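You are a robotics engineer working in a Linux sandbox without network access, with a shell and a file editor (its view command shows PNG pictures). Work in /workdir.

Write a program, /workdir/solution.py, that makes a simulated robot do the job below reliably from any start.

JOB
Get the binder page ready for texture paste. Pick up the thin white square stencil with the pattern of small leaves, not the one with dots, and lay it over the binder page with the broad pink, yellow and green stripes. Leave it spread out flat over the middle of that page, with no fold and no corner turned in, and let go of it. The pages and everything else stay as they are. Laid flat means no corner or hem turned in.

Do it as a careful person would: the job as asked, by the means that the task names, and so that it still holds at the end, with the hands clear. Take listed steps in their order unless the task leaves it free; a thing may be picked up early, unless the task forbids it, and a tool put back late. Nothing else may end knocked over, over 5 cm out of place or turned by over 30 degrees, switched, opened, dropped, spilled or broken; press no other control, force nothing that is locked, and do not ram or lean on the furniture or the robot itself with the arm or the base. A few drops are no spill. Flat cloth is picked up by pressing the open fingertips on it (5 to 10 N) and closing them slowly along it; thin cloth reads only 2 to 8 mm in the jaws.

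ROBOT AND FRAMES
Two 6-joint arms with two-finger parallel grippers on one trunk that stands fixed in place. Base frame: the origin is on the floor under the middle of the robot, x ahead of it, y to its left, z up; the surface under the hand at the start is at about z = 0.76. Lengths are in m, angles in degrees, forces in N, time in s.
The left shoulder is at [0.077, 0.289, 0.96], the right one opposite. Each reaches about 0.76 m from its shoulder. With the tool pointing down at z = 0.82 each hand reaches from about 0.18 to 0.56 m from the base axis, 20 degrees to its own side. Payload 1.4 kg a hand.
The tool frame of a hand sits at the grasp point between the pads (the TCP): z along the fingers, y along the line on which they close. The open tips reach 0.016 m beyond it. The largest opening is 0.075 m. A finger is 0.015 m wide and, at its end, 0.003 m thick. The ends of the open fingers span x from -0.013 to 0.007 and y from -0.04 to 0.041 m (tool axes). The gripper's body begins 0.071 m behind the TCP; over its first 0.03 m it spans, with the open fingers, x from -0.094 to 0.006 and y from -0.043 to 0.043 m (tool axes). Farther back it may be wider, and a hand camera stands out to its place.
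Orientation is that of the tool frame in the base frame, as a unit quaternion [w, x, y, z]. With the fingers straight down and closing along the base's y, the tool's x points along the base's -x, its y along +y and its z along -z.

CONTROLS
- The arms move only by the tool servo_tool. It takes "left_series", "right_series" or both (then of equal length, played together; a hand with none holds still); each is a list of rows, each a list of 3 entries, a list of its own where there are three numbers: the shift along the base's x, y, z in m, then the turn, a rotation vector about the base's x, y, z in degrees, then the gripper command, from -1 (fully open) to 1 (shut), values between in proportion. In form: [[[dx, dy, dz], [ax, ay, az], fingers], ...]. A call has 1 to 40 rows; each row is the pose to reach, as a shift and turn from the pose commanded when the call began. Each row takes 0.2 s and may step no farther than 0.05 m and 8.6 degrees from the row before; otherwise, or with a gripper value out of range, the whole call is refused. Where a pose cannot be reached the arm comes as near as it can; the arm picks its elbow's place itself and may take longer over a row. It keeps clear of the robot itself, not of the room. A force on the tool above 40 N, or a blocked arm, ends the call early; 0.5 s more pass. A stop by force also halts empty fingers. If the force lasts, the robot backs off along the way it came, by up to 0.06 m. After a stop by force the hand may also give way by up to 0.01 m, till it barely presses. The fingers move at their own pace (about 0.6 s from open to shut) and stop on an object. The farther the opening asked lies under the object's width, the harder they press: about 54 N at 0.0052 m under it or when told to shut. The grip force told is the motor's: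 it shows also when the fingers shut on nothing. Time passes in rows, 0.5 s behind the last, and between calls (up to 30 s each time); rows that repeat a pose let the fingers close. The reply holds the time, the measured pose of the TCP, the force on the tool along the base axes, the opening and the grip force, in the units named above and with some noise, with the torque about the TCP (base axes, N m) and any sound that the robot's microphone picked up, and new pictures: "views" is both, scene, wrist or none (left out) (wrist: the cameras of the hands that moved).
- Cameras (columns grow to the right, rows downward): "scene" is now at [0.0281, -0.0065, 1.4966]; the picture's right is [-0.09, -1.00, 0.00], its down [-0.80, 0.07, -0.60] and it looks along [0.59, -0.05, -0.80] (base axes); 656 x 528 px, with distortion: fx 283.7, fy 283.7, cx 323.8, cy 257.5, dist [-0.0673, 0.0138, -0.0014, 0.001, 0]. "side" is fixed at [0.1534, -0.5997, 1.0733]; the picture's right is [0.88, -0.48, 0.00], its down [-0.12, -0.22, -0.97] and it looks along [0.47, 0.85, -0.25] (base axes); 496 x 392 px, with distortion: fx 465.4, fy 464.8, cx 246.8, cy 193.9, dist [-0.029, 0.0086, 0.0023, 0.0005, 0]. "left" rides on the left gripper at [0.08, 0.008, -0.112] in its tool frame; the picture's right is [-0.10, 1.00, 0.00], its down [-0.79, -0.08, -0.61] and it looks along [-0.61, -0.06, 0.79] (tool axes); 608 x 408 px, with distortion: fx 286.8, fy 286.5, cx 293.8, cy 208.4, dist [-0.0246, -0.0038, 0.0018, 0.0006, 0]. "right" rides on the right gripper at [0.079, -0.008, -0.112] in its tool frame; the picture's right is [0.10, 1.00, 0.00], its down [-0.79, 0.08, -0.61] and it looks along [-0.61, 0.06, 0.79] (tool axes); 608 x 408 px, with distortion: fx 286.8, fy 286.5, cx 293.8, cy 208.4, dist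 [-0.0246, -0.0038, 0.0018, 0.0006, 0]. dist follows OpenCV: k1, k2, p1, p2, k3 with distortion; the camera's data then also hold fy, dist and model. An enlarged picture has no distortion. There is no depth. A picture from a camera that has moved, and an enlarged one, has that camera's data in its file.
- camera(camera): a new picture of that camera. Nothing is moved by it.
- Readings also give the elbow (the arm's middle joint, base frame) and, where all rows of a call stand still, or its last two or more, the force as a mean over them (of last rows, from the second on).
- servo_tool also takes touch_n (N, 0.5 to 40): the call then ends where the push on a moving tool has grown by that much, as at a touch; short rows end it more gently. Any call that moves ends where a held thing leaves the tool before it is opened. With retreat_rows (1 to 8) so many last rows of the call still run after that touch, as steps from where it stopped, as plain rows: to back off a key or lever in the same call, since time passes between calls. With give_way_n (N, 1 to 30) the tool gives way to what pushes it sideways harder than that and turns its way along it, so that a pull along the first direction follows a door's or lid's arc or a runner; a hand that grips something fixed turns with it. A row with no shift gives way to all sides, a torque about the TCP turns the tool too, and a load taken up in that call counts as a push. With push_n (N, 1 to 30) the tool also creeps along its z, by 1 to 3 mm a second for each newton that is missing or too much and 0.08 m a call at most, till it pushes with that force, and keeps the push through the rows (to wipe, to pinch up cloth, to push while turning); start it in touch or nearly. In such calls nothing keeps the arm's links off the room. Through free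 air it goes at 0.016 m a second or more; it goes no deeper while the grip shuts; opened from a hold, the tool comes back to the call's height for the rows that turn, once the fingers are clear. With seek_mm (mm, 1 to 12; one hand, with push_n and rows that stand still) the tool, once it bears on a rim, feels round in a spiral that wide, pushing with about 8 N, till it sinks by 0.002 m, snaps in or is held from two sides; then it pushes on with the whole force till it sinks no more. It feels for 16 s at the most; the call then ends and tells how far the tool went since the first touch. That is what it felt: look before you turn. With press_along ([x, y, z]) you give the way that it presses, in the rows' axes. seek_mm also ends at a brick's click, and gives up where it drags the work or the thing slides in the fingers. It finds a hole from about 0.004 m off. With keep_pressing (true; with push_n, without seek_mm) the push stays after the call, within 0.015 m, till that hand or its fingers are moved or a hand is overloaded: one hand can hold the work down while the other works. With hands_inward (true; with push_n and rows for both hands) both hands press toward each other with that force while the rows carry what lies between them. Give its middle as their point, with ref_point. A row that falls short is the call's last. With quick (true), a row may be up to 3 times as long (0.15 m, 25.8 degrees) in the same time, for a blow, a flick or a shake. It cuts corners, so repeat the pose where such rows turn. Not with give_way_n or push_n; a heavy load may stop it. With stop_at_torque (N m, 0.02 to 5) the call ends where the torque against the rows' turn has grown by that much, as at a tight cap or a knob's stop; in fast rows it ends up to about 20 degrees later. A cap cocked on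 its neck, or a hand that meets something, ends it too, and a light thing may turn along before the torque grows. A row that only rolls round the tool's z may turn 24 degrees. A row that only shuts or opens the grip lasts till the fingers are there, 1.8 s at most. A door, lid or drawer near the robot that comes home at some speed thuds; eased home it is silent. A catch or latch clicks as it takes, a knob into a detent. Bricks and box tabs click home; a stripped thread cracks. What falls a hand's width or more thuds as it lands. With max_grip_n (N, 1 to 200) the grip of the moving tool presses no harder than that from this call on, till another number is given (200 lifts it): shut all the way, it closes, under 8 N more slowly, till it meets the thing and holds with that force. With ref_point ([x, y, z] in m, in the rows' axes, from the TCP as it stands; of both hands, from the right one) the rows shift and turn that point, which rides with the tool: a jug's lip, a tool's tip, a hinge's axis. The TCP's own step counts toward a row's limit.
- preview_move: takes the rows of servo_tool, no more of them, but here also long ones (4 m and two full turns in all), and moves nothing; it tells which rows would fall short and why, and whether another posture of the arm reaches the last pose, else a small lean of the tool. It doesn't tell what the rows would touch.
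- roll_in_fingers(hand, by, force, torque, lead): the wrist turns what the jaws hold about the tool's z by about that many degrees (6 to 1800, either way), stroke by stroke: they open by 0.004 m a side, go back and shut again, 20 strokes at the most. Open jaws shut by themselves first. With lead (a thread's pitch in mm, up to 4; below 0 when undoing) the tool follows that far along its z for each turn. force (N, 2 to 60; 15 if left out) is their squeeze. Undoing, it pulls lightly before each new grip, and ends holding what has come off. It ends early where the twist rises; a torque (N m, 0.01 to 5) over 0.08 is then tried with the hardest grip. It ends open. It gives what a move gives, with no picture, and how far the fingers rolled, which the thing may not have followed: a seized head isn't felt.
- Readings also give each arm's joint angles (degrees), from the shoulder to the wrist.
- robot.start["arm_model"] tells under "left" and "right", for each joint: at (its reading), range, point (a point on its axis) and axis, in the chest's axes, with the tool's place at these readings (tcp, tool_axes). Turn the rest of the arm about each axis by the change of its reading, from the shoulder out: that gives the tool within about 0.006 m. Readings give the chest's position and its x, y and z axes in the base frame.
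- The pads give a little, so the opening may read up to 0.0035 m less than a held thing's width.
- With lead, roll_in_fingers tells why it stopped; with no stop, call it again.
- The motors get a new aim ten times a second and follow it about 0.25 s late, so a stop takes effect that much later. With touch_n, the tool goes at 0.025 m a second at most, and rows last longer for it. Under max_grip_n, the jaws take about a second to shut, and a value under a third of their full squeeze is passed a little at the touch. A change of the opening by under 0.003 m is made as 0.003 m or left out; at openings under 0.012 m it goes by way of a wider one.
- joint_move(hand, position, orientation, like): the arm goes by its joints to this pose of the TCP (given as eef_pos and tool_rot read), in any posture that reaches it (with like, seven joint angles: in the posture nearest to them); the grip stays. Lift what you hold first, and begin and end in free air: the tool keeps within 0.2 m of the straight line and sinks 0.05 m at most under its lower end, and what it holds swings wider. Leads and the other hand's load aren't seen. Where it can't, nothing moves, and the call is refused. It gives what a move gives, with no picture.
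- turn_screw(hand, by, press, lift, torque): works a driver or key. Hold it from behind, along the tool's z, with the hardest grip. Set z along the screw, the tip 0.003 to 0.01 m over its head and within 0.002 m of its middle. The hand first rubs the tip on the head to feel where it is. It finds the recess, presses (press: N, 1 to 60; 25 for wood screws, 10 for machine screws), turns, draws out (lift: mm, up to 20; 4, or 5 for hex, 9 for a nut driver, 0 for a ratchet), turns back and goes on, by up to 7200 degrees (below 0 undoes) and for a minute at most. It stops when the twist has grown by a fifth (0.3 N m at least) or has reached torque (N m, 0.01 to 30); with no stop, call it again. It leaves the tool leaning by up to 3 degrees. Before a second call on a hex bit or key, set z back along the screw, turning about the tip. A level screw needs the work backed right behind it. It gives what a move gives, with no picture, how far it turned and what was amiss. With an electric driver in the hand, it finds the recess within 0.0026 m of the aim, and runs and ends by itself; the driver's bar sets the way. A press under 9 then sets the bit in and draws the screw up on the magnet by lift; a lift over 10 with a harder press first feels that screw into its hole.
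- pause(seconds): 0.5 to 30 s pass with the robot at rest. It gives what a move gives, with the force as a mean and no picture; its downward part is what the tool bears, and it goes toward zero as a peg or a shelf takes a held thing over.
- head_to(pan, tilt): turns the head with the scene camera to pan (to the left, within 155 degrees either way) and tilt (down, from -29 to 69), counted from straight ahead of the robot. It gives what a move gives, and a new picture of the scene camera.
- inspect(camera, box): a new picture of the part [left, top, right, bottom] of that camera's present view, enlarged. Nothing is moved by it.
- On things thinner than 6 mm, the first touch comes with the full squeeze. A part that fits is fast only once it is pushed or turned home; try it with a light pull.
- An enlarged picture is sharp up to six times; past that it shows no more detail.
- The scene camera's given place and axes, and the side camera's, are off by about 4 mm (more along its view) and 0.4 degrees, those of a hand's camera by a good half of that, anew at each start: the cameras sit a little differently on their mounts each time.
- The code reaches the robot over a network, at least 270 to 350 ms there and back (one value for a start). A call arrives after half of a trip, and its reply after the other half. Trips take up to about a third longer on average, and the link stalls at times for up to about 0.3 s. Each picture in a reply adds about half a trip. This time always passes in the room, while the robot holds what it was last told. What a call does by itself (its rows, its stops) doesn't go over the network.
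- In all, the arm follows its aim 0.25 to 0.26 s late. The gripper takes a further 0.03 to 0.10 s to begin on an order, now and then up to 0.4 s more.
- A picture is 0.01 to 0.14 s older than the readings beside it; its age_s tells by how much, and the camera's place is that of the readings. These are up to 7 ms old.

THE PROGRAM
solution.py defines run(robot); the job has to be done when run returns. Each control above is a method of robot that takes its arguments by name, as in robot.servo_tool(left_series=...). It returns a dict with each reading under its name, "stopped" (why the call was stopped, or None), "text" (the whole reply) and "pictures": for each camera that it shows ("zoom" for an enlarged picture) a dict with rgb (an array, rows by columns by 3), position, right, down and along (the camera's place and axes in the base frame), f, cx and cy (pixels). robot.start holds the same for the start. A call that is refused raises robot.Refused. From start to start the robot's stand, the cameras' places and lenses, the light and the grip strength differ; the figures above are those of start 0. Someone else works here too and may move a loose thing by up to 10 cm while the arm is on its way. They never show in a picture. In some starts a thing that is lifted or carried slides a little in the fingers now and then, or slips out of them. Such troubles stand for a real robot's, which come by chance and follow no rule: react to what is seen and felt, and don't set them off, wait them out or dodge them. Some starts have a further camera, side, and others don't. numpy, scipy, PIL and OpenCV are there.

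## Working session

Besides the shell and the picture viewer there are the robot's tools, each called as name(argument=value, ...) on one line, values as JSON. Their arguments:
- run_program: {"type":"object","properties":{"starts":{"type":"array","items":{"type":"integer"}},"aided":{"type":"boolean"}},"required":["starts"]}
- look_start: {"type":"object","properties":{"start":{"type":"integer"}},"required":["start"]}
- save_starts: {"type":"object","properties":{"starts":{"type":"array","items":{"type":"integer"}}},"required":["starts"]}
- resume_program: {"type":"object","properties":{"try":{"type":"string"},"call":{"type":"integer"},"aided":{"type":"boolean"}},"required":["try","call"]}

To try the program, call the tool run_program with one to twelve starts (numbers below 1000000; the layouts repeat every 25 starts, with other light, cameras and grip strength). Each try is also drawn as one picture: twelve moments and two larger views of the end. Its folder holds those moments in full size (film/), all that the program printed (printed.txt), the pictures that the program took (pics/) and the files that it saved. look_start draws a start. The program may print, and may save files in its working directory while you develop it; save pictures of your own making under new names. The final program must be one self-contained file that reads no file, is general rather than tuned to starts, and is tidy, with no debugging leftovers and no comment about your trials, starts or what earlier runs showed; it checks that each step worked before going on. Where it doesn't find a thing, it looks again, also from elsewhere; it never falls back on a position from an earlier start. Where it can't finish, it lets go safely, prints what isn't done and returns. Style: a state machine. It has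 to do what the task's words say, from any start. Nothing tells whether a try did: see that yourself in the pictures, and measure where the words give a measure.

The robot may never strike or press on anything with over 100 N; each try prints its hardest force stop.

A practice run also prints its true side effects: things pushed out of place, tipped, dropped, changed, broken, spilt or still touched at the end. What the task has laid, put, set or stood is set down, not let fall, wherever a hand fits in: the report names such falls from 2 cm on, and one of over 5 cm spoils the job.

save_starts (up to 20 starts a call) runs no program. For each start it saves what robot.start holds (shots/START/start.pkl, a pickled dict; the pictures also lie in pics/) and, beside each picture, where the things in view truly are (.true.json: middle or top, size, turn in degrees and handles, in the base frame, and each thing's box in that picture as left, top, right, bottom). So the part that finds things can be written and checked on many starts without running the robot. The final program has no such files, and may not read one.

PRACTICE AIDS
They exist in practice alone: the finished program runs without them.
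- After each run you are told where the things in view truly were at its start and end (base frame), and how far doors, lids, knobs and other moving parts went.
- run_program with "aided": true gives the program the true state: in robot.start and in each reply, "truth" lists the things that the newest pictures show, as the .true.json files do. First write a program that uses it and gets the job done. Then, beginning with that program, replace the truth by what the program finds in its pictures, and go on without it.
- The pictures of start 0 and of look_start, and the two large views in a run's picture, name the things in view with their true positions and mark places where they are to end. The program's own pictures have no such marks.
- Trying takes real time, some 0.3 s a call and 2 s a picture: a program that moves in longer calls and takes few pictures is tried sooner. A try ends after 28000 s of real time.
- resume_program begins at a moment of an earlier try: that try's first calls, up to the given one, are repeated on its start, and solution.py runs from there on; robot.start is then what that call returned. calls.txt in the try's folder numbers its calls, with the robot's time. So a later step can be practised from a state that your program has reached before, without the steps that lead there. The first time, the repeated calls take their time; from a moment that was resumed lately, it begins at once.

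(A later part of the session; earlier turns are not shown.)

View /workdir/v/a.png

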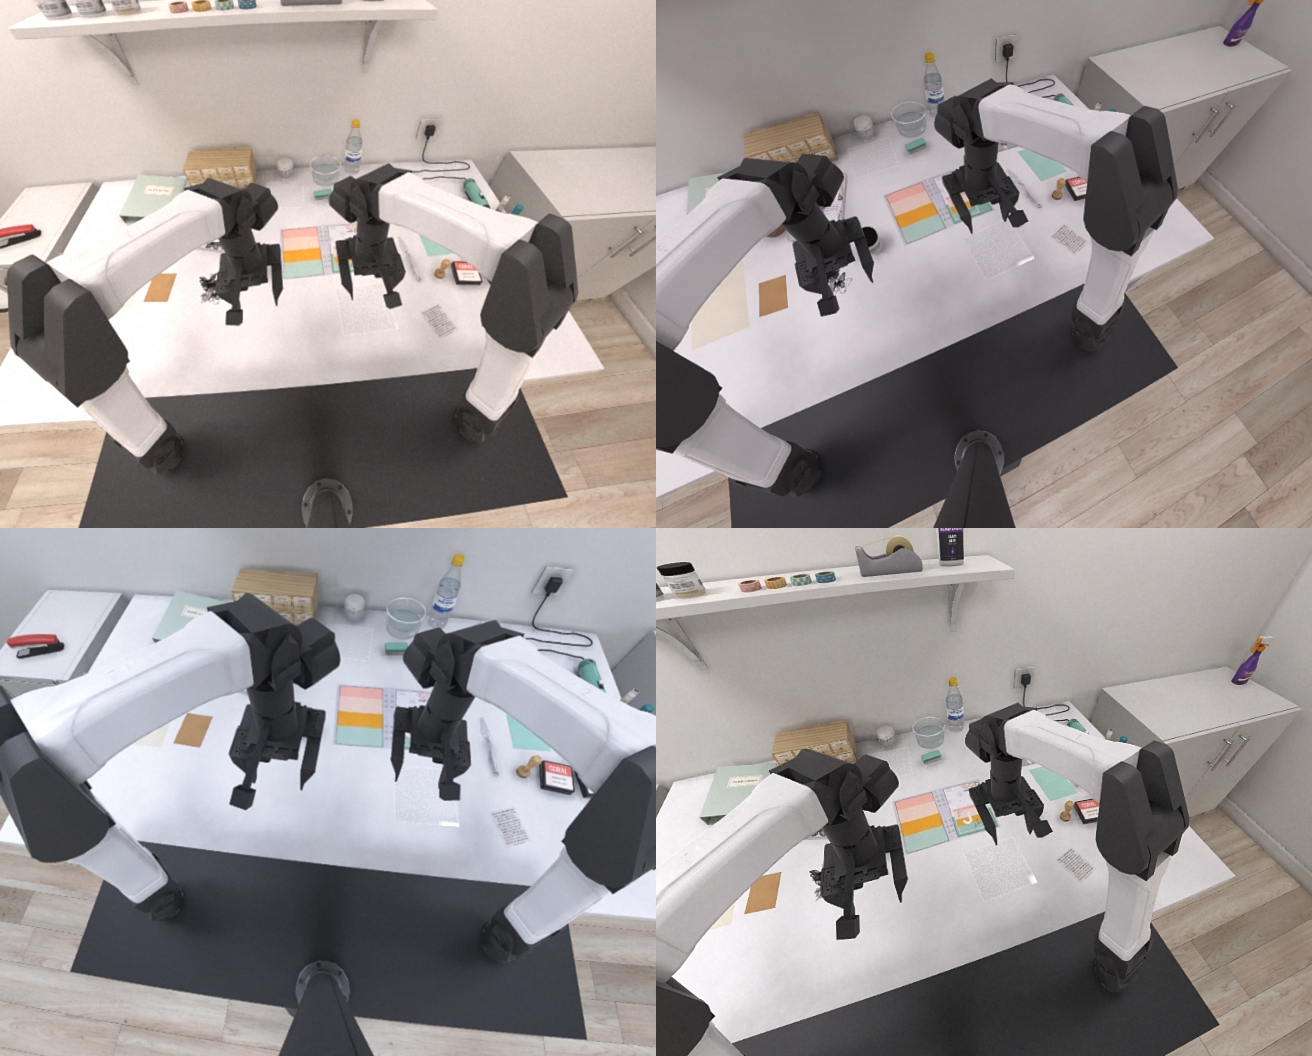

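View /workdir/v/ar.png

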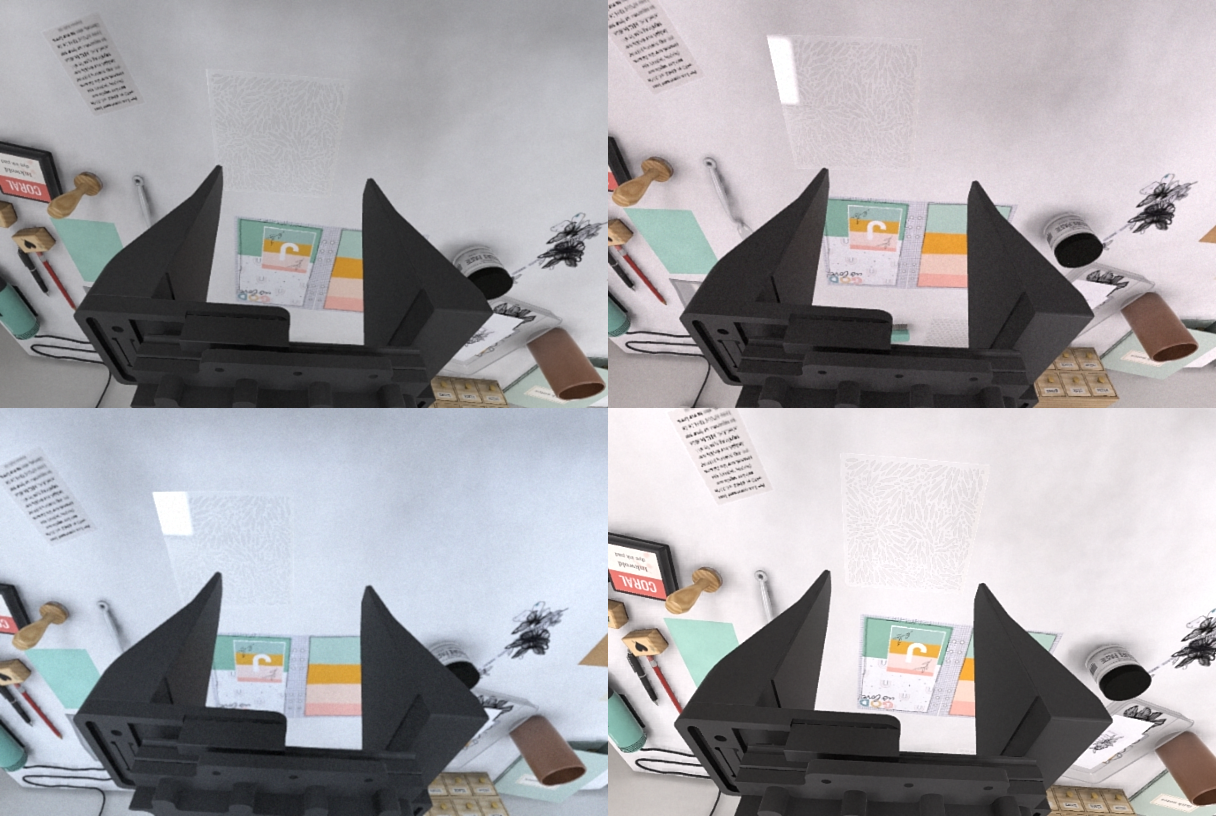

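```bash
cd /workdir; cat > kin.py <<'E'
import numpy as np, pickle
from scipy.spatial.transform import Rotation as Rot
from scipy.optimize import least_squares
class Arm:
    def __init__(s,m,chest=(0,0,0.96)):
        s.at=np.array(m['at']); s.rng=np.array(m['range']); s.pt=np.array(m['point'])+chest; s.ax=np.array(m['axis'])
        s.tcp=np.array(m['tcp'])+chest; s.R=np.array(m['tool_axes']).T
        s.j=[i for i in range(7) if s.rng[i,1]>s.rng[i,0]]
    def fk(s,q):
        R=np.eye(3); t=np.zeros(3)
        for i in s.j:
            r=Rot.from_rotvec(s.ax[i]/np.linalg.norm(s.ax[i])*np.radians(q[i]-s.at[i])).as_matrix()
            t=t+R@(s.pt[i]-r@s.pt[i]); R=R@r
        return R@s.tcp+t, R@s.R
    def ik(s,p,R,q0=None):
        q0=s.at.copy() if q0 is None else np.array(q0,float)
        def f(x):
            q=q0.copy(); q[s.j]=x; a,b=s.fk(q)
            return np.r_[a-p,0.2*Rot.from_matrix(b@R.T).as_rotvec()]
        r=least_squares(f,np.clip(q0[s.j],s.rng[s.j,0]+.1,s.rng[s.j,1]-.1),bounds=(s.rng[s.j,0],s.rng[s.j,1]))
        q=q0.copy(); q[s.j]=r.x
        return q,np.linalg.norm(r.fun)
DOWN=np.diag([-1.,1,-1])
def ori(yaw,tilt): return Rot.from_euler('z',yaw,degrees=True).as_matrix()@Rot.from_euler('y',-tilt,degrees=True).as_matrix()@DOWN
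if __name__=='__main__':
    d=pickle.load(open('shots/0/start.pkl','rb'))
    A=Arm(d['arm_model']['right'])
    np.set_printoptions(precision=1,suppress=True)
    for p in [(0.32,-0.15),(0.38,-0.15),(0.32,-0.25),(0.54,0.016),(0.54,-0.03),(0.54,-0.084),(0.57,0.016),(0.602,0.016),(0.602,-0.084)]:
        for yaw in (0,30):
          for tilt in (0,10,20,30,40):
            q,e=A.ik(np.array([*p,0.776]),ori(yaw,tilt))
            print(p,yaw,tilt,q,'%.4f'%e)
E
python3 kin.py
```

```text
(0.32, -0.15) 0 0 [ 26.3  30.4   0.  116.1  33.5  90.   26.3] 0.0000
(0.32, -0.15) 0 10 [ 28.7  23.7   0.  126.   21.5  94.8  28.3] 0.0000
(0.32, -0.15) 0 20 [ 31.5  18.2   0.  135.5   9.1 100.3  30. ] 0.0000
(0.32, -0.15) 0 30 [ 34.9  14.5   0.  144.4  -4.2 106.6  31.1] 0.0000
(0.32, -0.15) 0 40 [ 38.8  13.5   0.  152.5 -19.2 113.7  31.6] 0.0000
(0.32, -0.15) 30 0 [ 30.   31.3   0.  114.6  34.1  90.   -0. ] 0.0000
(0.32, -0.15) 30 10 [ 30.   23.8   0.  126.   20.3  90.   -0. ] 0.0000
(0.32, -0.15) 30 20 [ 30.   17.5   0.  136.9   5.6  90.   -0. ] 0.0000
(0.32, -0.15) 30 30 [ 30.   13.1   0.  147.4 -10.5  90.   -0. ] 0.0000
(0.32, -0.15) 30 40 [ 30.   12.1   0.  157.3 -29.4  90.   -0. ] 0.0000
(0.38, -0.15) 0 0 [22.4 39.7  0.  99.7 40.6 90.  22.4] 0.0000
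(0.38, -0.15) 0 10 [ 24.2  32.4   0.  111.4  27.1  94.1  23.8] 0.0000
(0.38, -0.15) 0 20 [ 26.2  26.6   0.  122.2  13.1  98.7  24.8] 0.0000
(0.38, -0.15) 0 30 [ 28.6  22.5   0.  132.3  -1.6 103.9  25.3] 0.0000
(0.38, -0.15) 0 40 [ 31.3  20.8   0.  141.4 -17.9 109.5  25. ] 0.0000
(0.38, -0.15) 30 0 [25.7 40.3  0.  98.5 41.2 90.  -4.3] 0.0000
(0.38, -0.15) 30 10 [ 25.3  32.5   0.  111.3  26.2  89.2  -4.6] 0.0000
(0.38, -0.15) 30 20 [ 24.9  26.1   0.  123.2  10.7  88.3  -4.8] 0.0000
(0.38, -0.15) 30 30 [ 24.4  21.6   0.  134.4  -5.9  87.2  -4.9] 0.0000
(0.38, -0.15) 30 40 [ 23.8  19.8   0.  144.6 -24.3  86.   -4.7] 0.0000
(0.32, -0.25) 0 0 [  9.3  25.5   0.  124.5  30.   90.    9.3] 0.0000
(0.32, -0.25) 0 10 [ 10.3  17.9   0.  135.   17.2  91.8  10.2] 0.0000
(0.32, -0.25) 0 20 [ 11.6  11.6   0.  145.2   3.6  93.9  10.9] 0.0000
(0.32, -0.25) 0 30 [ 13.1   7.2   0.  155.2 -11.8  96.5  11.4] 0.0000
(0.32, -0.25) 0 40 [ 15.    6.6   0.  164.7 -30.3  99.6  11.6] 0.0000
(0.32, -0.25) 30 0 [ 13.6  25.2   0.  124.9  29.9  90.  -16.4] 0.0000
(0.32, -0.25) 30 10 [ 11.9  17.9   0.  135.   17.6  86.9 -17.9] 0.0000
(0.32, -0.25) 30 20 [  9.7  11.8   0.  144.8   4.5  83.2 -19.2] 0.0000
(0.32, -0.25) 30 30 [  7.1   7.6   0.  154.3 -10.   78.8 -20.1] 0.0000
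(0.32, -0.25) 30 40 [  3.9   7.    0.  163.3 -27.3  73.6 -20.6] 0.0000
(0.54, 0.016) 0 0 [31.  83.8  0.  13.8 71.4 90.  32.1] 0.0500
(0.54, 0.016) 0 10 [32.6 83.6  0.  13.8 68.1 95.3 32.2] 0.0272
(0.54, 0.016) 0 20 [ 34.2  83.6   0.   13.8  64.8 101.1  32.5] 0.0047
(0.54, 0.016) 0 30 [ 36.   65.9   0.   51.3  37.7 107.1  32.2] 0.0000
(0.54, 0.016) 0 40 [ 37.8  58.4   0.   70.   18.1 113.2  30.8] 0.0000
(0.54, 0.016) 30 0 [33.1 83.7  0.  13.8 70.5 90.   3.2] 0.0544
(0.54, 0.016) 30 10 [33.3 83.6  0.  13.8 66.5 90.6  3.2] 0.0274
(0.54, 0.016) 30 20 [33.4 83.7  0.  13.8 62.5 91.2  3.2] 0.0005
(0.54, 0.016) 30 30 [33.6 61.9  0.  59.9 28.2 91.8  3.2] 0.0000
(0.54, 0.016) 30 40 [33.8 54.5  0.  78.9  6.6 92.5  2.9] 0.0000
(0.54, -0.03) 0 0 [27.2 83.7  0.  13.8 74.7 90.  27.9] 0.0359
(0.54, -0.03) 0 10 [28.6 83.4  0.  13.8 71.4 94.8 28.3] 0.0122
(0.54, -0.03) 0 20 [30.2 68.6  0.  44.  50.  99.9 28.6] 0.0000
(0.54, -0.03) 0 30 [ 31.8  58.1   0.   66.8  28.9 105.3  28.3] 0.0000
(0.54, -0.03) 0 40 [ 33.6  52.4   0.   82.2  10.5 110.8  27. ] 0.0000
(0.54, -0.03) 30 0 [29.4 83.6  0.  13.8 74.  90.  -0.6] 0.0393
(0.54, -0.03) 30 10 [29.4 83.4  0.  13.8 70.1 89.9 -0.6] 0.0124
(0.54, -0.03) 30 20 [29.3 66.6  0.  48.2 45.3 89.8 -0.6] 0.0000
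(0.54, -0.03) 30 30 [29.3 55.7  0.  72.  22.3 89.7 -0.6] 0.0000
(0.54, -0.03) 30 40 [29.3 49.8  0.  88.3  1.9 89.5 -0.6] 0.0000
(0.54, -0.084) 0 0 [22.4 83.6  0.  13.8 77.9 90.  22.7] 0.0215
(0.54, -0.084) 0 10 [23.6 75.5  0.  29.6 65.8 94.  23.3] 0.0000
(0.54, -0.084) 0 20 [24.9 59.8  0.  61.3 40.7 98.3 23.6] 0.0000
(0.54, -0.084) 0 30 [ 26.4  51.8   0.   79.3  21.6 102.9  23.3] 0.0000
(0.54, -0.084) 0 40 [ 28.   47.    0.   93.    3.5 107.6  22.1] 0.0000
(0.54, -0.084) 30 0 [24.7 83.6  0.  13.8 77.4 90.  -5.4] 0.0237
(0.54, -0.084) 30 10 [24.4 75.6  0.  29.3 65.1 89.  -5.5] 0.0000
(0.54, -0.084) 30 20 [24.  59.   0.  63.1 38.  88.  -5.6] 0.0000
(0.54, -0.084) 30 30 [23.7 50.5  0.  82.1 17.6 86.9 -5.5] 0.0000
(0.54, -0.084) 30 40 [23.3 45.5  0.  96.6 -1.9 85.7 -5.1] 0.0000
(0.57, 0.016) 0 0 [29.6 84.   0.  13.8 67.6 90.  31. ] 0.0663
(0.57, 0.016) 0 10 [31.  83.9  0.  13.8 64.2 95.1 30.7] 0.0432
(0.57, 0.016) 0 20 [ 32.6  84.1   0.   13.8  60.6 100.5  30.6] 0.0202
(0.57, 0.016) 0 30 [ 34.2  77.9   0.   27.4  49.2 106.3  30.5] 0.0000
(0.57, 0.016) 0 40 [ 35.9  64.6   0.   57.8  23.4 112.1  29. ] 0.0000
(0.57, 0.016) 30 0 [31.7 83.9  0.  13.8 66.7 90.   1.7] 0.0704
(0.57, 0.016) 30 10 [31.7 84.   0.  13.8 62.7 90.3  1.7] 0.0434
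(0.57, 0.016) 30 20 [31.8 84.1  0.  13.8 58.5 90.6  1.7] 0.0164
(0.57, 0.016) 30 30 [31.9 70.7  0.  42.5 36.8 91.   1.7] 0.0000
(0.57, 0.016) 30 40 [32.  60.2  0.  67.7 12.2 91.3  1.6] 0.0000
(0.602, 0.016) 0 0 [28.3 84.4  0.  13.8 63.4 90.1 29.9] 0.0840
(0.602, 0.016) 0 10 [29.6 84.4  0.  13.8 59.8 94.9 29.2] 0.0605
(0.602, 0.016) 0 20 [ 30.9  84.6   0.   13.8  56.  100.   28.7] 0.0372
(0.602, 0.016) 0 30 [ 32.4  85.2   0.   13.8  51.8 105.4  28.3] 0.0144
(0.602, 0.016) 0 40 [ 34.   74.2   0.   38.7  32.4 111.1  27.3] 0.0000
(0.602, 0.016) 30 0 [30.2 84.2  0.  13.8 62.6 90.   0.2] 0.0877
(0.602, 0.016) 30 10 [30.2 84.4  0.  13.8 58.4 90.   0.2] 0.0607
(0.602, 0.016) 30 20 [30.2 84.7  0.  13.8 54.1 90.1  0.2] 0.0339
(0.602, 0.016) 30 30 [30.3 85.2  0.  13.8 49.5 90.1  0.2] 0.0072
(0.602, 0.016) 30 40 [30.3 67.9  0.  52.2 19.9 90.2  0.2] 0.0000
(0.602, -0.084) 0 0 [20.2 83.8  0.  13.8 69.6 90.  21. ] 0.0581
(0.602, -0.084) 0 10 [21.2 83.7  0.  13.8 65.9 93.6 20.9] 0.0329
(0.602, -0.084) 0 20 [22.3 83.8  0.  13.8 62.1 97.4 21. ] 0.0078
(0.602, -0.084) 0 30 [ 23.5  66.4   0.   50.8  34.9 101.5  20.6] 0.0000
(0.602, -0.084) 0 40 [ 24.7  58.    0.   71.4  13.3 105.6  19.4] 0.0000
(0.602, -0.084) 30 0 [22.3 83.8  0.  13.8 69.2 90.  -8. ] 0.0597
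(0.602, -0.084) 30 10 [21.9 83.7  0.  13.8 65.3 88.6 -8. ] 0.0330
(0.602, -0.084) 30 20 [21.5 83.8  0.  13.8 61.2 87.1 -8. ] 0.0063
(0.602, -0.084) 30 30 [21.  64.8  0.  54.2 31.3 85.5 -7.8] 0.0000
(0.602, -0.084) 30 40 [20.5 56.6  0.  74.8  9.1 83.9 -7.3] 0.0000
```

```bash
cd /workdir; cat > solution.py <<'E'
import numpy as np
def run(robot):
    n=8
    L=[[[-0.05*i/n,0.22*i/n,0.03*i/n],[0,0,0],-1] for i in range(1,n+1)]
    R=[[[-0.03*i/n,-0.28*i/n,0.03*i/n],[0,0,0],-1] for i in range(1,n+1)]
    r=robot.servo_tool(left_series=L,right_series=R)
    print(r['text'])
    r=robot.head_to(pan=-10,tilt=55)
    print(r['text'])
    r=robot.inspect(camera='scene',box=[250,170,410,350])
    print(r['text']); print({k:v for k,v in r['pictures']['zoom'].items() if k!='rgb'}, r['pictures']['zoom']['rgb'].shape)
    r=robot.inspect(camera='scene',box=[300,265,390,345])
    print({k:v for k,v in r['pictures']['zoom'].items() if k!='rgb'}, r['pictures']['zoom']['rgb'].shape)
    r=robot.inspect(camera='scene',box=[250,200,340,280])
    r=robot.inspect(camera='scene',box=[230,130,330,220])
    print(r.keys())
    print(r.get('truth'))
E
```

```text
(no output)
```

run_program(starts=[0], aided=true)

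```text
start 0: the program ran to its end; ended at 6 s after 6 calls; force stops 0; side effects: none; picture: runs/003_start0/film.png
truly, at the start (base frame, m): leaf stencil middle [0.38, -0.15, 0.76], its own corners [[0.3, -0.077, 0.76], [0.307, -0.23, 0.76], [0.46, -0.223, 0.76], [0.453, -0.07, 0.76]], 100% lying open; spot of the striped binder page top [0.602, 0.016, 0.76], turned -90.0 degrees; jar lid middle [0.535, 0.173, 0.809], turned -78.0 degrees; texture paste jar middle [0.535, 0.173, 0.786], turned -78.0 degrees; heart print wing cutout middle [0.45, 0.281, 0.761], its own corners [[0.435, 0.302, 0.76], [0.426, 0.27, 0.761], [0.463, 0.247, 0.765], [0.477, 0.307, 0.76]], 100% lying open; tall verse card middle [0.32, -0.35, 0.76], its own corners [[0.263, -0.332, 0.76], [0.288, -0.4, 0.76], [0.377, -0.368, 0.76], [0.352, -0.3, 0.76]], 100% lying open; small lace butterfly middle [0.465, 0.29, 0.762], its own corners [[0.441, 0.31, 0.761], [0.441, 0.27, 0.762], [0.486, 0.261, 0.763], [0.491, 0.314, 0.761]], 100% lying open; seven-leaf sprig cutout middle [0.459, 0.308, 0.762], its own corners [[0.432, 0.326, 0.763], [0.441, 0.299, 0.762], [0.477, 0.291, 0.762], [0.486, 0.313, 0.762]], 100% lying open; long rose cutout middle [0.484, 0.298, 0.761], its own corners [[0.443, 0.326, 0.761], [0.471, 0.281, 0.761], [0.53, 0.276, 0.761], [0.466, 0.331, 0.761]], 100% lying open; thin-veined lace butterfly middle [0.493, 0.302, 0.762], its own corners [[0.473, 0.322, 0.763], [0.473, 0.286, 0.763], [0.513, 0.273, 0.762], [0.504, 0.335, 0.762]], 100% lying open; spotted lace butterfly middle [0.496, 0.302, 0.763], its own corners [[0.474, 0.322, 0.763], [0.474, 0.282, 0.763], [0.515, 0.264, 0.763], [0.515, 0.34, 0.763]], 100% lying open; narrow heart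 print cutout middle [0.502, 0.3, 0.76], its own corners [[0.478, 0.321, 0.76], [0.491, 0.273, 0.76], [0.504, 0.273, 0.76], [0.54, 0.312, 0.76]], 100% lying open; word strip middle [0.557, 0.251, 0.762], its own corners [[0.51, 0.274, 0.761], [0.601, 0.221, 0.76], [0.605, 0.228, 0.76], [0.514, 0.281, 0.761]], 100% lying open; paste spatula middle [0.541, -0.322, 0.769], turned 6.0 degrees; long-winged lace butterfly middle [0.514, 0.313, 0.761], its own corners [[0.491, 0.33, 0.761], [0.496, 0.29, 0.762], [0.538, 0.29, 0.761], [0.529, 0.343, 0.762]], 100% lying open; rainbow binder page middle [0.605, -0.129, 0.761], its own corners [[0.5, -0.056, 0.761], [0.5, -0.202, 0.761], [0.71, -0.202, 0.761], [0.71, -0.057, 0.761]], 100% lying open
truly, at the end (base frame, m): leaf stencil middle [0.38, -0.15, 0.76], its own corners [[0.3, -0.077, 0.76], [0.307, -0.23, 0.76], [0.46, -0.223, 0.76], [0.453, -0.07, 0.76]], 100% lying open; spot of the striped binder page top [0.602, 0.016, 0.76], turned -90.0 degrees; tall verse card middle [0.32, -0.35, 0.76], its own corners [[0.263, -0.332, 0.76], [0.288, -0.4, 0.76], [0.377, -0.368, 0.76], [0.352, -0.3, 0.76]], 100% lying open; ink blending tool middle [0.47, -0.4, 0.797], turned -90.0 degrees; coral ink pad lid middle [0.462, -0.482, 0.773], turned -97.0 degrees; heart print wing cutout middle [0.45, 0.281, 0.761], its own corners [[0.435, 0.302, 0.76], [0.426, 0.27, 0.761], [0.463, 0.247, 0.765], [0.477, 0.307, 0.76]], 100% lying open; seven-leaf sprig cutout middle [0.459, 0.308, 0.762], its own corners [[0.432, 0.326, 0.763], [0.441, 0.299, 0.762], [0.477, 0.291, 0.762], [0.486, 0.313, 0.762]], 100% lying open; coral ink pad middle [0.462, -0.482, 0.767], turned -97.0 degrees; small lace butterfly middle [0.465, 0.29, 0.762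], its own corners [[0.441, 0.31, 0.761], [0.441, 0.27, 0.762], [0.486, 0.261, 0.763], [0.491, 0.314, 0.761]], 100% lying open; long rose cutout middle [0.484, 0.298, 0.761], its own corners [[0.443, 0.326, 0.761], [0.471, 0.281, 0.761], [0.53, 0.276, 0.761], [0.466, 0.331, 0.761]], 100% lying open; thin-veined lace butterfly middle [0.493, 0.302, 0.762], its own corners [[0.473, 0.322, 0.763], [0.473, 0.286, 0.763], [0.513, 0.273, 0.762], [0.504, 0.335, 0.762]], 100% lying open; spotted lace butterfly middle [0.496, 0.302, 0.763], its own corners [[0.474, 0.322, 0.763], [0.474, 0.282, 0.763], [0.515, 0.264, 0.763], [0.515, 0.34, 0.763]], 100% lying open; teal ink pad lid middle [0.457, -0.581, 0.773], turned -85.0 degrees; paste spatula middle [0.541, -0.322, 0.769], turned 6.0 degrees; long-winged lace butterfly middle [0.514, 0.313, 0.761], its own corners [[0.491, 0.33, 0.761], [0.496, 0.29, 0.762], [0.538, 0.29, 0.761], [0.529, 0.343, 0.762]], 100% lying open; teal ink pad middle [0.457, -0.581, 0.767], turned -85.0 degrees
 0.304, 0.763], [0.477, 0.291, 0.762]], 'top_z': 0.763, 'own_corners': [[0.432, 0.326, 0.763], [0.441, 0.299, 0.762], [0.477, 0.291, 0.762], [0.486, 0.313, 0.762]], 'lies_open': 1.0}, {'name': 'coral ink pad', 'centre': [0.462, -0.482, 0.767], 'size': [0.076, 0.076, 0.014], 'yaw': -97.0, 'tilt': 0, 'foot_top_z': [0.76, 0.774]}, {'name': 'small lace butterfly', 'centre': [0.465, 0.29, 0.762], 'corners': [[0.486, 0.261, 0.763], [0.491, 0.314, 0.761], [0.441, 0.31, 0.761], [0.441, 0.27, 0.762]], 'top_z': 0.763, 'own_corners': [[0.441, 0.31, 0.761], [0.441, 0.27, 0.762], [0.486, 0.261, 0.763], [0.491, 0.314, 0.761]], 'lies_open': 1.0}, {'name': 'long rose cutout', 'centre': [0.484, 0.298, 0.761], 'corners': [[0.535, 0.285, 0.761], [0.452, 0.331, 0.761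], [0.443, 0.317, 0.761], [0.53, 0.276, 0.761]], 'top_z': 0.761, 'own_corners': [[0.443, 0.326, 0.761], [0.471, 0.281, 0.761], [0.53, 0.276, 0.761], [0.466, 0.331, 0.761]], 'lies_open': 1.0}, {'name': 'thin-veined lace butterfly', 'centre': [0.493, 0.302, 0.762], 'corners': [[0.513, 0.273, 0.762], [0.504, 0.335, 0.762], [0.473, 0.322, 0.763], [0.473, 0.286, 0.763]], 'top_z': 0.763, 'own_corners': [[0.473, 0.322, 0.763], [0.473, 0.286, 0.763], [0.513, 0.273, 0.762], [0.504, 0.335, 0.762]], 'lies_open': 1.0}, {'name': 'spotted lace butterfly', 'centre': [0.496, 0.302, 0.763], 'corners': [[0.515, 0.264, 0.763], [0.515, 0.34, 0.763], [0.474, 0.322, 0.763], [0.474, 0.282, 0.763]], 'top_z': 0.764, 'own_corners': [[0.474, 0.322, 0.763], [0.474, 0.282, 0.763], [0.515, 0.264, 0.763], [0.515, 0.34, 0.763]], 'lies_open': 1.0}, {'name': 'narrow heart print cutout', 'centre': [0.502, 0.3, 0.76], 'corners': [[0.54, 0.304, 0.76], [0.54, 0.312, 0.76], [0.478, 0.321, 0.76], [0.491, 0.273, 0.76]], 'top_z': 0.76, 'own_corners': [[0.478, 0.321, 0.76], [0.491, 0.273, 0.76], [0.504, 0.273, 0.76], [0.54, 0.312, 0.76]], 'lies_open': 1.0}, {'name': 'teal ink pad lid', 'centre': [0.457, -0.581, 0.773], 'size': [0.076, 0.076, 0.012], 'yaw': -85.0, 'tilt': 0, 'foot_top_z': [0.767, 0.779]}, {'name': 'paste spatula', 'centre': [0.541, -0.322, 0.769], 'size': [0.189, 0.024, 0.019], 'yaw': 6.0, 'tilt': 0, 'foot_top_z': [0.759, 0.778]}, {'name': 'long-winged lace butterfly', 'centre': [0.514, 0.313, 0.761], 'corners': [[0.538, 0.29, 0.761], [0.529, 0.343, 0.762], [0.491, 0.33, 0.761], [0.496, 0.29, 0.762]], 'top_z': 0.762, 'own_corners': [[0.491, 0.33, 0.761], [0.496, 0.29, 0.762], [0.538, 0.29, 0.761], [0.529, 0.343, 0.762]], 'lies_open': 1.0}]
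```

```bash
cd /workdir; ls -R runs/003_start0 | head -60; head -c 3000 runs/003_start0/printed.txt | grep -v joint | cut -c1-400; cat runs/003_start0/calls.txt | cut -c1-200
```

```text
runs/003_start0:
calls.txt
film
film.png
pics
printed.txt
solution.py

runs/003_start0/film:
00_0s.png
01_0s.png
02_0s.png
03_4s.png
04_4s.png
05_4s.png
06_4s.png
07_4s.png
08_4s.png
09_6s.png
10_6s.png
11_6s.png

runs/003_start0/pics:
000_left.json
000_left.png
000_right.json
000_right.png
000_scene.json
000_scene.png
000_side.json
000_side.png
002_scene.json
002_scene.png
003_zoom.json
003_zoom.png
004_zoom.json
004_zoom.png
005_zoom.json
005_zoom.png
006_zoom.json
006_zoom.png
clock: 2.3
left_eef_pos: [0.2631, 0.3372, 0.9999]
left_tool_rot: [-0.002, 0.001, 1.0, 0.002]
left_ft_force: [4.6, -0.4, 3.1]
left_moment: [0.04, -0.03, 0.05]
left_gripper_width: 0.075
left_grip_force: 0.2
left_elbow: [0.059, 0.2999, 1.2231]
right_eef_pos: [0.2807, -0.3997, 1.0009]
right_tool_rot: [0.008, -0.001, 1.0, -0.004]
right_ft_force: [-3.4, 1.3, -0.2]
right_moment: [-0.09, 0.05, -0.02]
right_gripper_width: 0.075
right_grip_force: 0.1
right_elbow: [0.0852, -0.309, 1.224]
chest position: [-0.0001, -0.0001, 0.96]
chest axes: [[1.0, 0.0, 0.0], [0.0, 1.0, 0.0], [0.0, 0.0, 1.0]]
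head pan, tilt: [-5.0, 53.5]
clock: 3.8
left_eef_pos: [0.2631, 0.337, 0.9999]
left_tool_rot: [-0.002, 0.001, 1.0, 0.001]
left_ft_force: [2.5, 0.6, 0.9]
left_moment: [0.06, 0.02, 0.05]
left_gripper_width: 0.075
left_grip_force: 0.0
left_elbow: [0.059, 0.2999, 1.2231]
right_eef_pos: [0.2805, -0.4002, 1.0008]
right_tool_rot: [0.007, 0.0, 1.0, -0.005]
right_ft_force: [-2.5, 0.6, -1.2]
right_moment: [-0.06, -0.03, -0.01]
right_gripper_width: 0.075
right_grip_force: 0.2
right_elbow: [0.0849, -0.31, 1.224]
chest position: [-0.0001, -0.0001, 0.96]
chest axes: [[1.0, 0.0, 0.0], [0.0, 1.0, 0.0], [0.0, 0.0, 1.0]]
head pan, tilt: [-10.1, 55.0]
2.89 times; it has an f, cx and cy of its own
{'position': array([ 0.0257, -0.0127,  1.4947]), 'right': array([-0.1746, -0.9846,  0.    ]), 'down': array([-0.8061,  0.1429, -0.5743]), 'along': array([ 0.5654, -0.1003, -0.8187]), 'f': 820.9, 'cx': 309.9, 'cy': 255.8, 'age_s': 0.046} (527, 656, 3)
{'position': array([ 0.0257, -0.0127,  1.4947]), 'right': array([-0.1746, -0.9846,  0.    ]), 'down': array([-0.8061,  0.1429, -0.5743]), 'along': array([ 0.5654, -0.1003, -0.8187]), 'f': 1847.1, 'cx': 188.3, 'cy': -49.1, 'age_s': 0.024} (527, 656, 3)
dict_keys(['stopped', 'text', '5.70 times; it has an f, cx and cy of its own', 'truth', 'pictures'])
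[{'name': 'leaf stencil', 'centre': [0.38, -0.15, 0.76], 'corners': [[0.46, -0.223, 0.76], [0.453, -0.07, 0.76], [0.3, -0.077, 0.76], [0.307, -0.23, 0.76]], 'top_z': 0.76, 'own_corners': [[0.3, -0.077, 0.76], [0.307, -0.23, 0.76], [0.46, -0.223, 0.76], [0.453, -0.07, 0.76]], 'lies_open': 1.0}, {'name': 'spot of the striped binder page', 'top': [0.602, 0.016, 0.76], 'size': [0.148, 0.21], 'yaw': -9
1 2.3 s servo_tool
2 3.8 s head_to
3 4.4 s inspect
4 5.0 s inspect
5 5.6 s inspect
6 6.1 s inspect
```

```bash
cd /workdir; python3 -c "
import cv2,numpy as np
ims=[cv2.imread(f'runs/003_start0/pics/00{s}_zoom.png') for s in (3,4,5,6)]
cv2.imwrite(f'v/a.png',np.vstack([np.hstack(ims[:2]),np.hstack(ims[2:])]))
"
```

```text
(no output)
```

View /workdir/v/a.png

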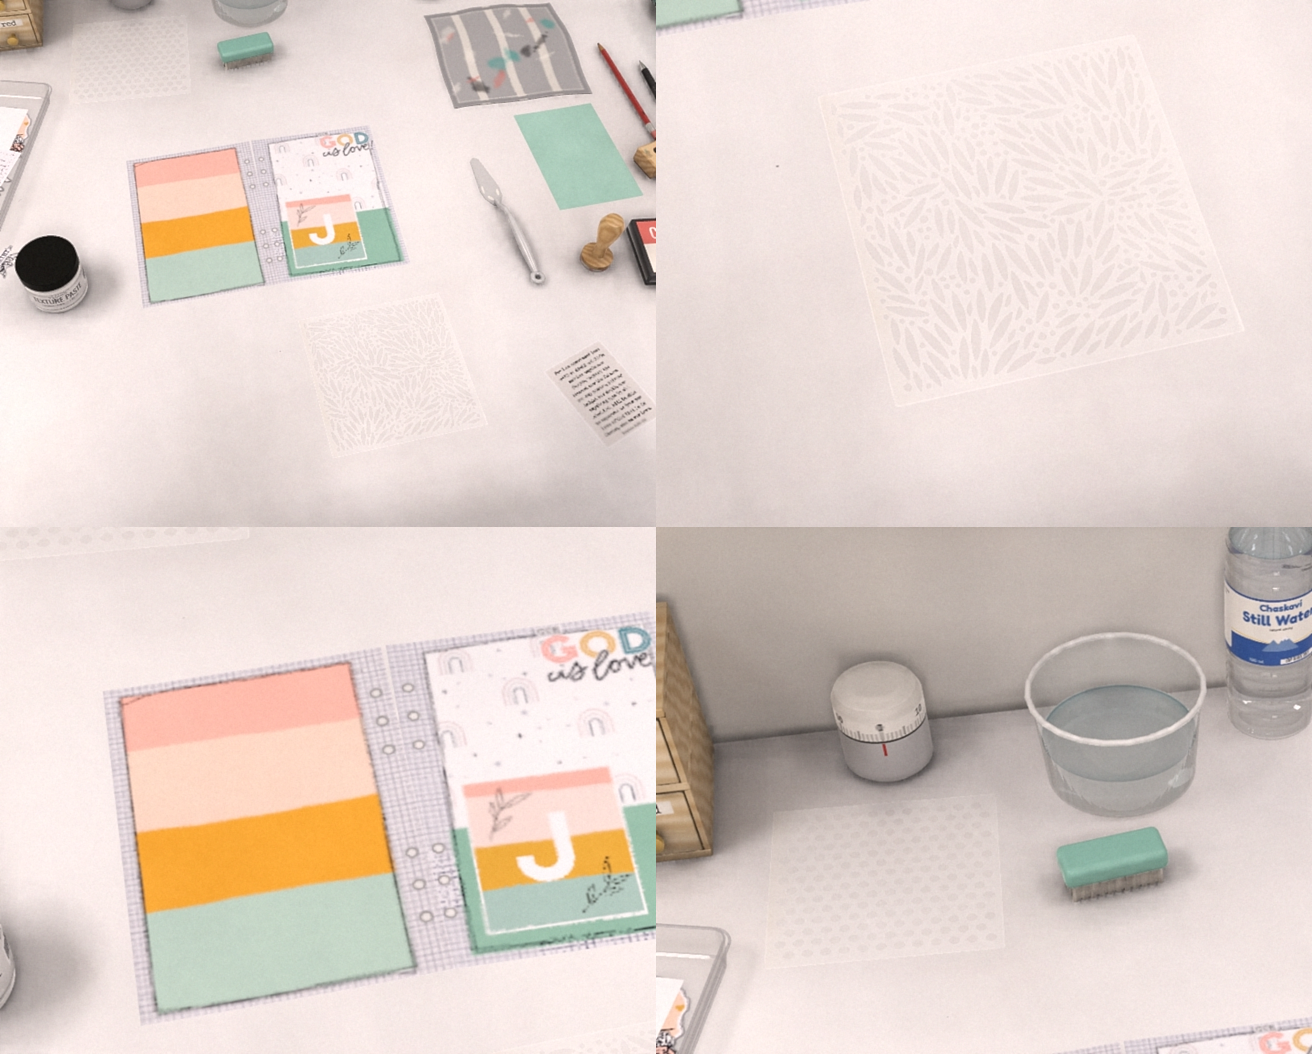

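```bash
cd /workdir; cat > devlib.py <<'E'
import numpy as np, pickle, sys
from scipy.spatial.transform import Rotation as Rot
np.set_printoptions(precision=4,suppress=True,linewidth=200)
DOWN=np.diag([-1.,1,-1])
def ori(yaw,tilt,roll=0): return Rot.from_euler('ZYX',[yaw,-tilt,roll],degrees=True).as_matrix()@DOWN
def ypr(R):
    a=Rot.from_matrix(R@DOWN).as_euler('ZYX',degrees=True); return np.array([a[0],-a[1],a[2]])
class Dev:
    def __init__(s,robot):
        s.r=robot; s.last=dict(robot.start); s.g={'left':-1,'right':-1}; s.n=0; s.truth={}; s.log=[]
        s.f=open('log.txt','w')
        s.note(robot.start,'start')
    def p(s,*a):
        print(*a,file=s.f); s.f.flush()
    def note(s,r,tag,h='right'):
        s.last.update(r); s.log.append((tag,r))
        for t in r.get('truth') or []: s.truth[t['name']]=t
        if 'right_eef_pos' in r:
            p,R=s.pose(h)
            s.p(s.n,tag,'t',r['clock'],p,ypr(R).round(1),'F',r[h+'_ft_force'],'M',r[h+'_moment'],'w',r[h+'_gripper_width'],r[h+'_grip_force'],r['stopped'])
            ex=[l for l in r['text'].split('\n') if not l.startswith(('left_','right_','chest','head pan','clock'))]
            if ex: s.p('     ',ex)
        for t in r.get('truth') or []:
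            if t['name'] in('leaf stencil',): s.p('      ST',t['centre'],t['own_corners'],t['top_z'],t['lies_open'])
        return r
    def call(s,name,tag=None,h='right',**k):
        s.n+=1
        return s.note(getattr(s.r,name)(**k),tag or name,h)
    def pose(s,h='right'):
        q=s.last[h+'_tool_rot']
        return np.array(s.last[h+'_eef_pos']),Rot.from_quat([q[1],q[2],q[3],q[0]]).as_matrix()
    def rows(s,d,rv,g0,g1,step=0.03,astep=6,n=None,hold=0):
        n=n or int(max(1,np.ceil(np.linalg.norm(d)/step),np.ceil(np.linalg.norm(rv)/astep)))
        rows=[[(np.array(d)*i/n).tolist(),(np.array(rv)*i/n).tolist(),float(g0+(g1-g0)*i/n)] for i in range(1,n+1)]
        return rows+[rows[-1]]*hold
    def shift(s,d,rv=(0,0,0),g=None,h='right',step=0.03,astep=6,n=None,hold=0,tag='shift',**k):
        g0=s.g[h]; g=g0 if g is None else g; s.g[h]=g
        return s.call('servo_tool',tag,h,**{h+'_series':s.rows(d,rv,g0,g,step,astep,n,hold)},**k)
    def goto(s,p,R=None,h='right',tag='goto',**k):
        p0,R0=s.pose(h); R=R0 if R is None else R
        return s.shift(np.array(p)-p0,Rot.from_matrix(R@R0.T).as_rotvec(degrees=True),h=h,tag=tag,**k)
    def zoom(s,p,half=0.12,cam='scene',tag='zoom'):
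        c=s.cam[cam] if hasattr(s,'cam') and cam in s.cam else None
        for t,r in s.log[::-1]:
            if cam in (r.get('pictures') or {}): c=r['pictures'][cam]; break
        v=np.array(p)-c['position']; z=v@c['along']; x,y=v@c['right']/z,v@c['down']/z
        k=1+c['dist'][0]*(x*x+y*y)
        u,w=c['cx']+c['f']*x*k,c['cy']+c['f']*y*k; a=half*c['f']/z
        H,W=c['rgb'].shape[:2]
        return s.call('inspect',tag,camera=cam,box=[int(max(0,u-a*1.24)),int(max(0,w-a)),int(min(W,u+a*1.24)),int(min(H,w+a))])
    def save(s):
        pickle.dump(s.log,open('log.pkl','wb'))
E
cat > mk.sh <<'E'
#!/bin/bash
cat devlib.py $1 > solution.py
E
chmod +x mk.sh
cat > e1.py <<'E'
def run(robot):
    D=Dev(robot)
    st=D.truth['leaf stencil']; c=np.array(st['centre']); pg=np.array(D.truth['spot of the striped binder page']['top'])
    D.goto([0.26,0.33,1.0],h='left')
    D.call('head_to',pan=-10,tilt=55)
    g=c+[-0.055,-0.003,0]
    R=ori(3,25)
    D.goto(g+[0,0,0.10],R,views='wrist')
    D.goto(g+[0,0,0.04],R,views='both')
    D.shift([0,0,-0.04],step=0.004,touch_n=5,tag='touch',views='both')
    D.shift([0,0,0],n=5,push_n=7,tag='push',views='wrist')
    D.shift([0,0,0],g=0,n=10,push_n=7,tag='half',views='both')
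    D.shift([0,0,0],g=1,n=10,hold=2,push_n=7,tag='shut',views='both')
    D.zoom(c,0.1,'side')
    D.shift([0,0,0.03],step=0.005,tag='lift',views='both')
    D.shift([0,0,0.06],step=0.01,tag='lift',views='both')
    D.zoom(c+[0,0,0.05],0.1,'side')
    D.save()
E
./mk.sh e1.py
cat > mont.py <<'E'
import sys,cv2,glob,numpy as np
# usage: mont.py out cols width files...
out,cols,w=sys.argv[1],int(sys.argv[2]),int(sys.argv[3]); fs=sys.argv[4:]
ims=[]
for f in fs:
    im=cv2.imread(f); im=cv2.resize(im,(w,int(im.shape[0]*w/im.shape[1])),interpolation=cv2.INTER_AREA)
    cv2.putText(im,'/'.join(f.split('/')[-3:]).replace('/pics',''),(4,14),0,0.45,(0,0,255),1); ims.append(im)
rows=[]
for i in range(0,len(ims),cols):
    r=ims[i:i+cols]; h=max(x.shape[0] for x in r)
    r=[np.pad(x,((0,h-x.shape[0]),(0,0),(0,0))) for x in r]+[np.zeros((h,w,3),np.uint8)]*(cols-len(r))
    rows.append(np.hstack(r))
cv2.imwrite(out,np.vstack(rows))
E
```

```text
(no output)
```

run_program(starts=[0], aided=true)

```text
start 0: the program ran to its end; ended at 33 s after 12 calls; force stops 0; side effects: stencil leaf is still touched; picture: runs/004_start0/film.png
truly, at the start (base frame, m): leaf stencil middle [0.38, -0.15, 0.76], its own corners [[0.3, -0.077, 0.76], [0.307, -0.23, 0.76], [0.46, -0.223, 0.76], [0.453, -0.07, 0.76]], 100% lying open; spot of the striped binder page top [0.602, 0.016, 0.76], turned -90.0 degrees; jar lid middle [0.535, 0.173, 0.809], turned -78.0 degrees; texture paste jar middle [0.535, 0.173, 0.786], turned -78.0 degrees; heart print wing cutout middle [0.45, 0.281, 0.761], its own corners [[0.435, 0.302, 0.76], [0.426, 0.27, 0.761], [0.463, 0.247, 0.765], [0.477, 0.307, 0.76]], 100% lying open; tall verse card middle [0.32, -0.35, 0.76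], its own corners [[0.263, -0.332, 0.76], [0.288, -0.4, 0.76], [0.377, -0.368, 0.76], [0.352, -0.3, 0.76]], 100% lying open; small lace butterfly middle [0.465, 0.29, 0.762], its own corners [[0.441, 0.31, 0.761], [0.441, 0.27, 0.762], [0.486, 0.261, 0.763], [0.491, 0.314, 0.761]], 100% lying open; seven-leaf sprig cutout middle [0.459, 0.308, 0.762], its own corners [[0.432, 0.326, 0.763], [0.441, 0.299, 0.762], [0.477, 0.291, 0.762], [0.486, 0.313, 0.762]], 100% lying open; long rose cutout middle [0.484, 0.298, 0.761], its own corners [[0.443, 0.326, 0.761], [0.471, 0.281, 0.761], [0.53, 0.276, 0.761], [0.466, 0.331, 0.761]], 100% lying open; thin-veined lace butterfly middle [0.493, 0.302, 0.762], its own corners [[0.473, 0.322, 0.763], [0.473, 0.286, 0.763], [0.513, 0.273, 0.762], [0.504, 0.335, 0.762]], 100% lying open; spotted lace butterfly middle [0.496, 0.302, 0.763], its own corners [[0.474, 0.322, 0.763], [0.474, 0.282, 0.763], [0.515, 0.264, 0.763], [0.515, 0.34, 0.763]], 100% lying open; narrow heart print cutout middle [0.502, 0.3, 0.76], its own corners [[0.478, 0.321, 0.76], [0.491, 0.273, 0.76], [0.504, 0.273, 0.76], [0.54, 0.312, 0.76]], 100% lying open; word strip middle [0.557, 0.251, 0.762], its own corners [[0.51, 0.274, 0.761], [0.601, 0.221, 0.76], [0.605, 0.228, 0.76], [0.514, 0.281, 0.761]], 100% lying open; paste spatula middle [0.541, -0.322, 0.769], turned 6.0 degrees; long-winged lace butterfly middle [0.514, 0.313, 0.761], its own corners [[0.491, 0.33, 0.761], [0.496, 0.29, 0.762], [0.538, 0.29, 0.761], [0.529, 0.343, 0.762]], 100% lying open; rainbow binder page middle [0.605, -0.129, 0.761], its own corners [[0.5, -0.056, 0.761], [0.5, -0.202, 0.761], [0.71, -0.202, 0.761], [0.71, -0.057, 0.761]], 100% lying open
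truly, at the end (base frame, m): leaf stencil middle [0.382, -0.151, 0.812], its own corners [[0.31, -0.151, 0.78], [0.305, -0.18, 0.784], [0.454, -0.189, 0.767], [0.44, -0.079, 0.794]], 45% lying open; spot of the striped binder page top [0.602, 0.016, 0.76], turned -90.0 degrees; tall verse card middle [0.32, -0.35, 0.76], its own corners [[0.263, -0.332, 0.76], [0.288, -0.4, 0.76], [0.377, -0.368, 0.76], [0.352, -0.3, 0.76]], 100% lying open; paste spatula middle [0.541, -0.322, 0.769], turned 6.0 degrees; ink blending tool middle [0.47, -0.4, 0.797], turned -90.0 degrees; rainbow binder page middle [0.605, -0.129, 0.761], its own corners [[0.5, -0.056, 0.761], [0.5, -0.202, 0.761], [0.71, -0.202, 0.761], [0.71, -0.057, 0.761]], 100% lying open; heart print wing cutout middle [0.45, 0.281, 0.761], its own corners [[0.435, 0.302, 0.76], [0.426, 0.27, 0.761], [0.463, 0.247, 0.765], [0.477, 0.307, 0.76]], 100% lying open; seven-leaf sprig cutout middle [0.459, 0.308, 0.762], its own corners [[0.432, 0.326, 0.763], [0.441, 0.299, 0.762], [0.477, 0.291, 0.762], [0.486, 0.313, 0.762]], 100% lying open; small lace butterfly middle [0.465, 0.29, 0.762], its own corners [[0.441, 0.31, 0.761], [0.441, 0.27, 0.762], [0.486, 0.261, 0.763], [0.491, 0.314, 0.761]], 100% lying open; long rose cutout middle [0.484, 0.298, 0.761], its own corners [[0.443, 0.326, 0.761], [0.471, 0.281, 0.761], [0.53, 0.276, 0.761], [0.466, 0.331, 0.761]], 100% lying open; striped binder page middle [0.602, 0.016, 0.761], its own corners [[0.495, 0.087, 0.761], [0.5, -0.061, 0.762], [0.709, -0.054, 0.761], [0.704, 0.094, 0.761]], 100% lying open; thin-veined lace butterfly middle [0.493, 0.302, 0.762], its own corners [[0.473, 0.322, 0.763], [0.473, 0.286, 0.763], [0.513, 0.273, 0.762], [0.504, 0.335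, 0.762]], 100% lying open; spotted lace butterfly middle [0.496, 0.302, 0.763], its own corners [[0.474, 0.322, 0.763], [0.474, 0.282, 0.763], [0.515, 0.264, 0.763], [0.515, 0.34, 0.763]], 100% lying open; narrow heart print cutout middle [0.502, 0.3, 0.76], its own corners [[0.478, 0.321, 0.76], [0.491, 0.273, 0.76], [0.504, 0.273, 0.76], [0.54, 0.312, 0.76]], 100% lying open; long-winged lace butterfly middle [0.514, 0.313, 0.761], its own corners [[0.491, 0.33, 0.761], [0.496, 0.29, 0.762], [0.538, 0.29, 0.761], [0.529, 0.343, 0.762]], 100% lying open; coral ink pad lid middle [0.462, -0.482, 0.773], turned -97.0 degrees
```

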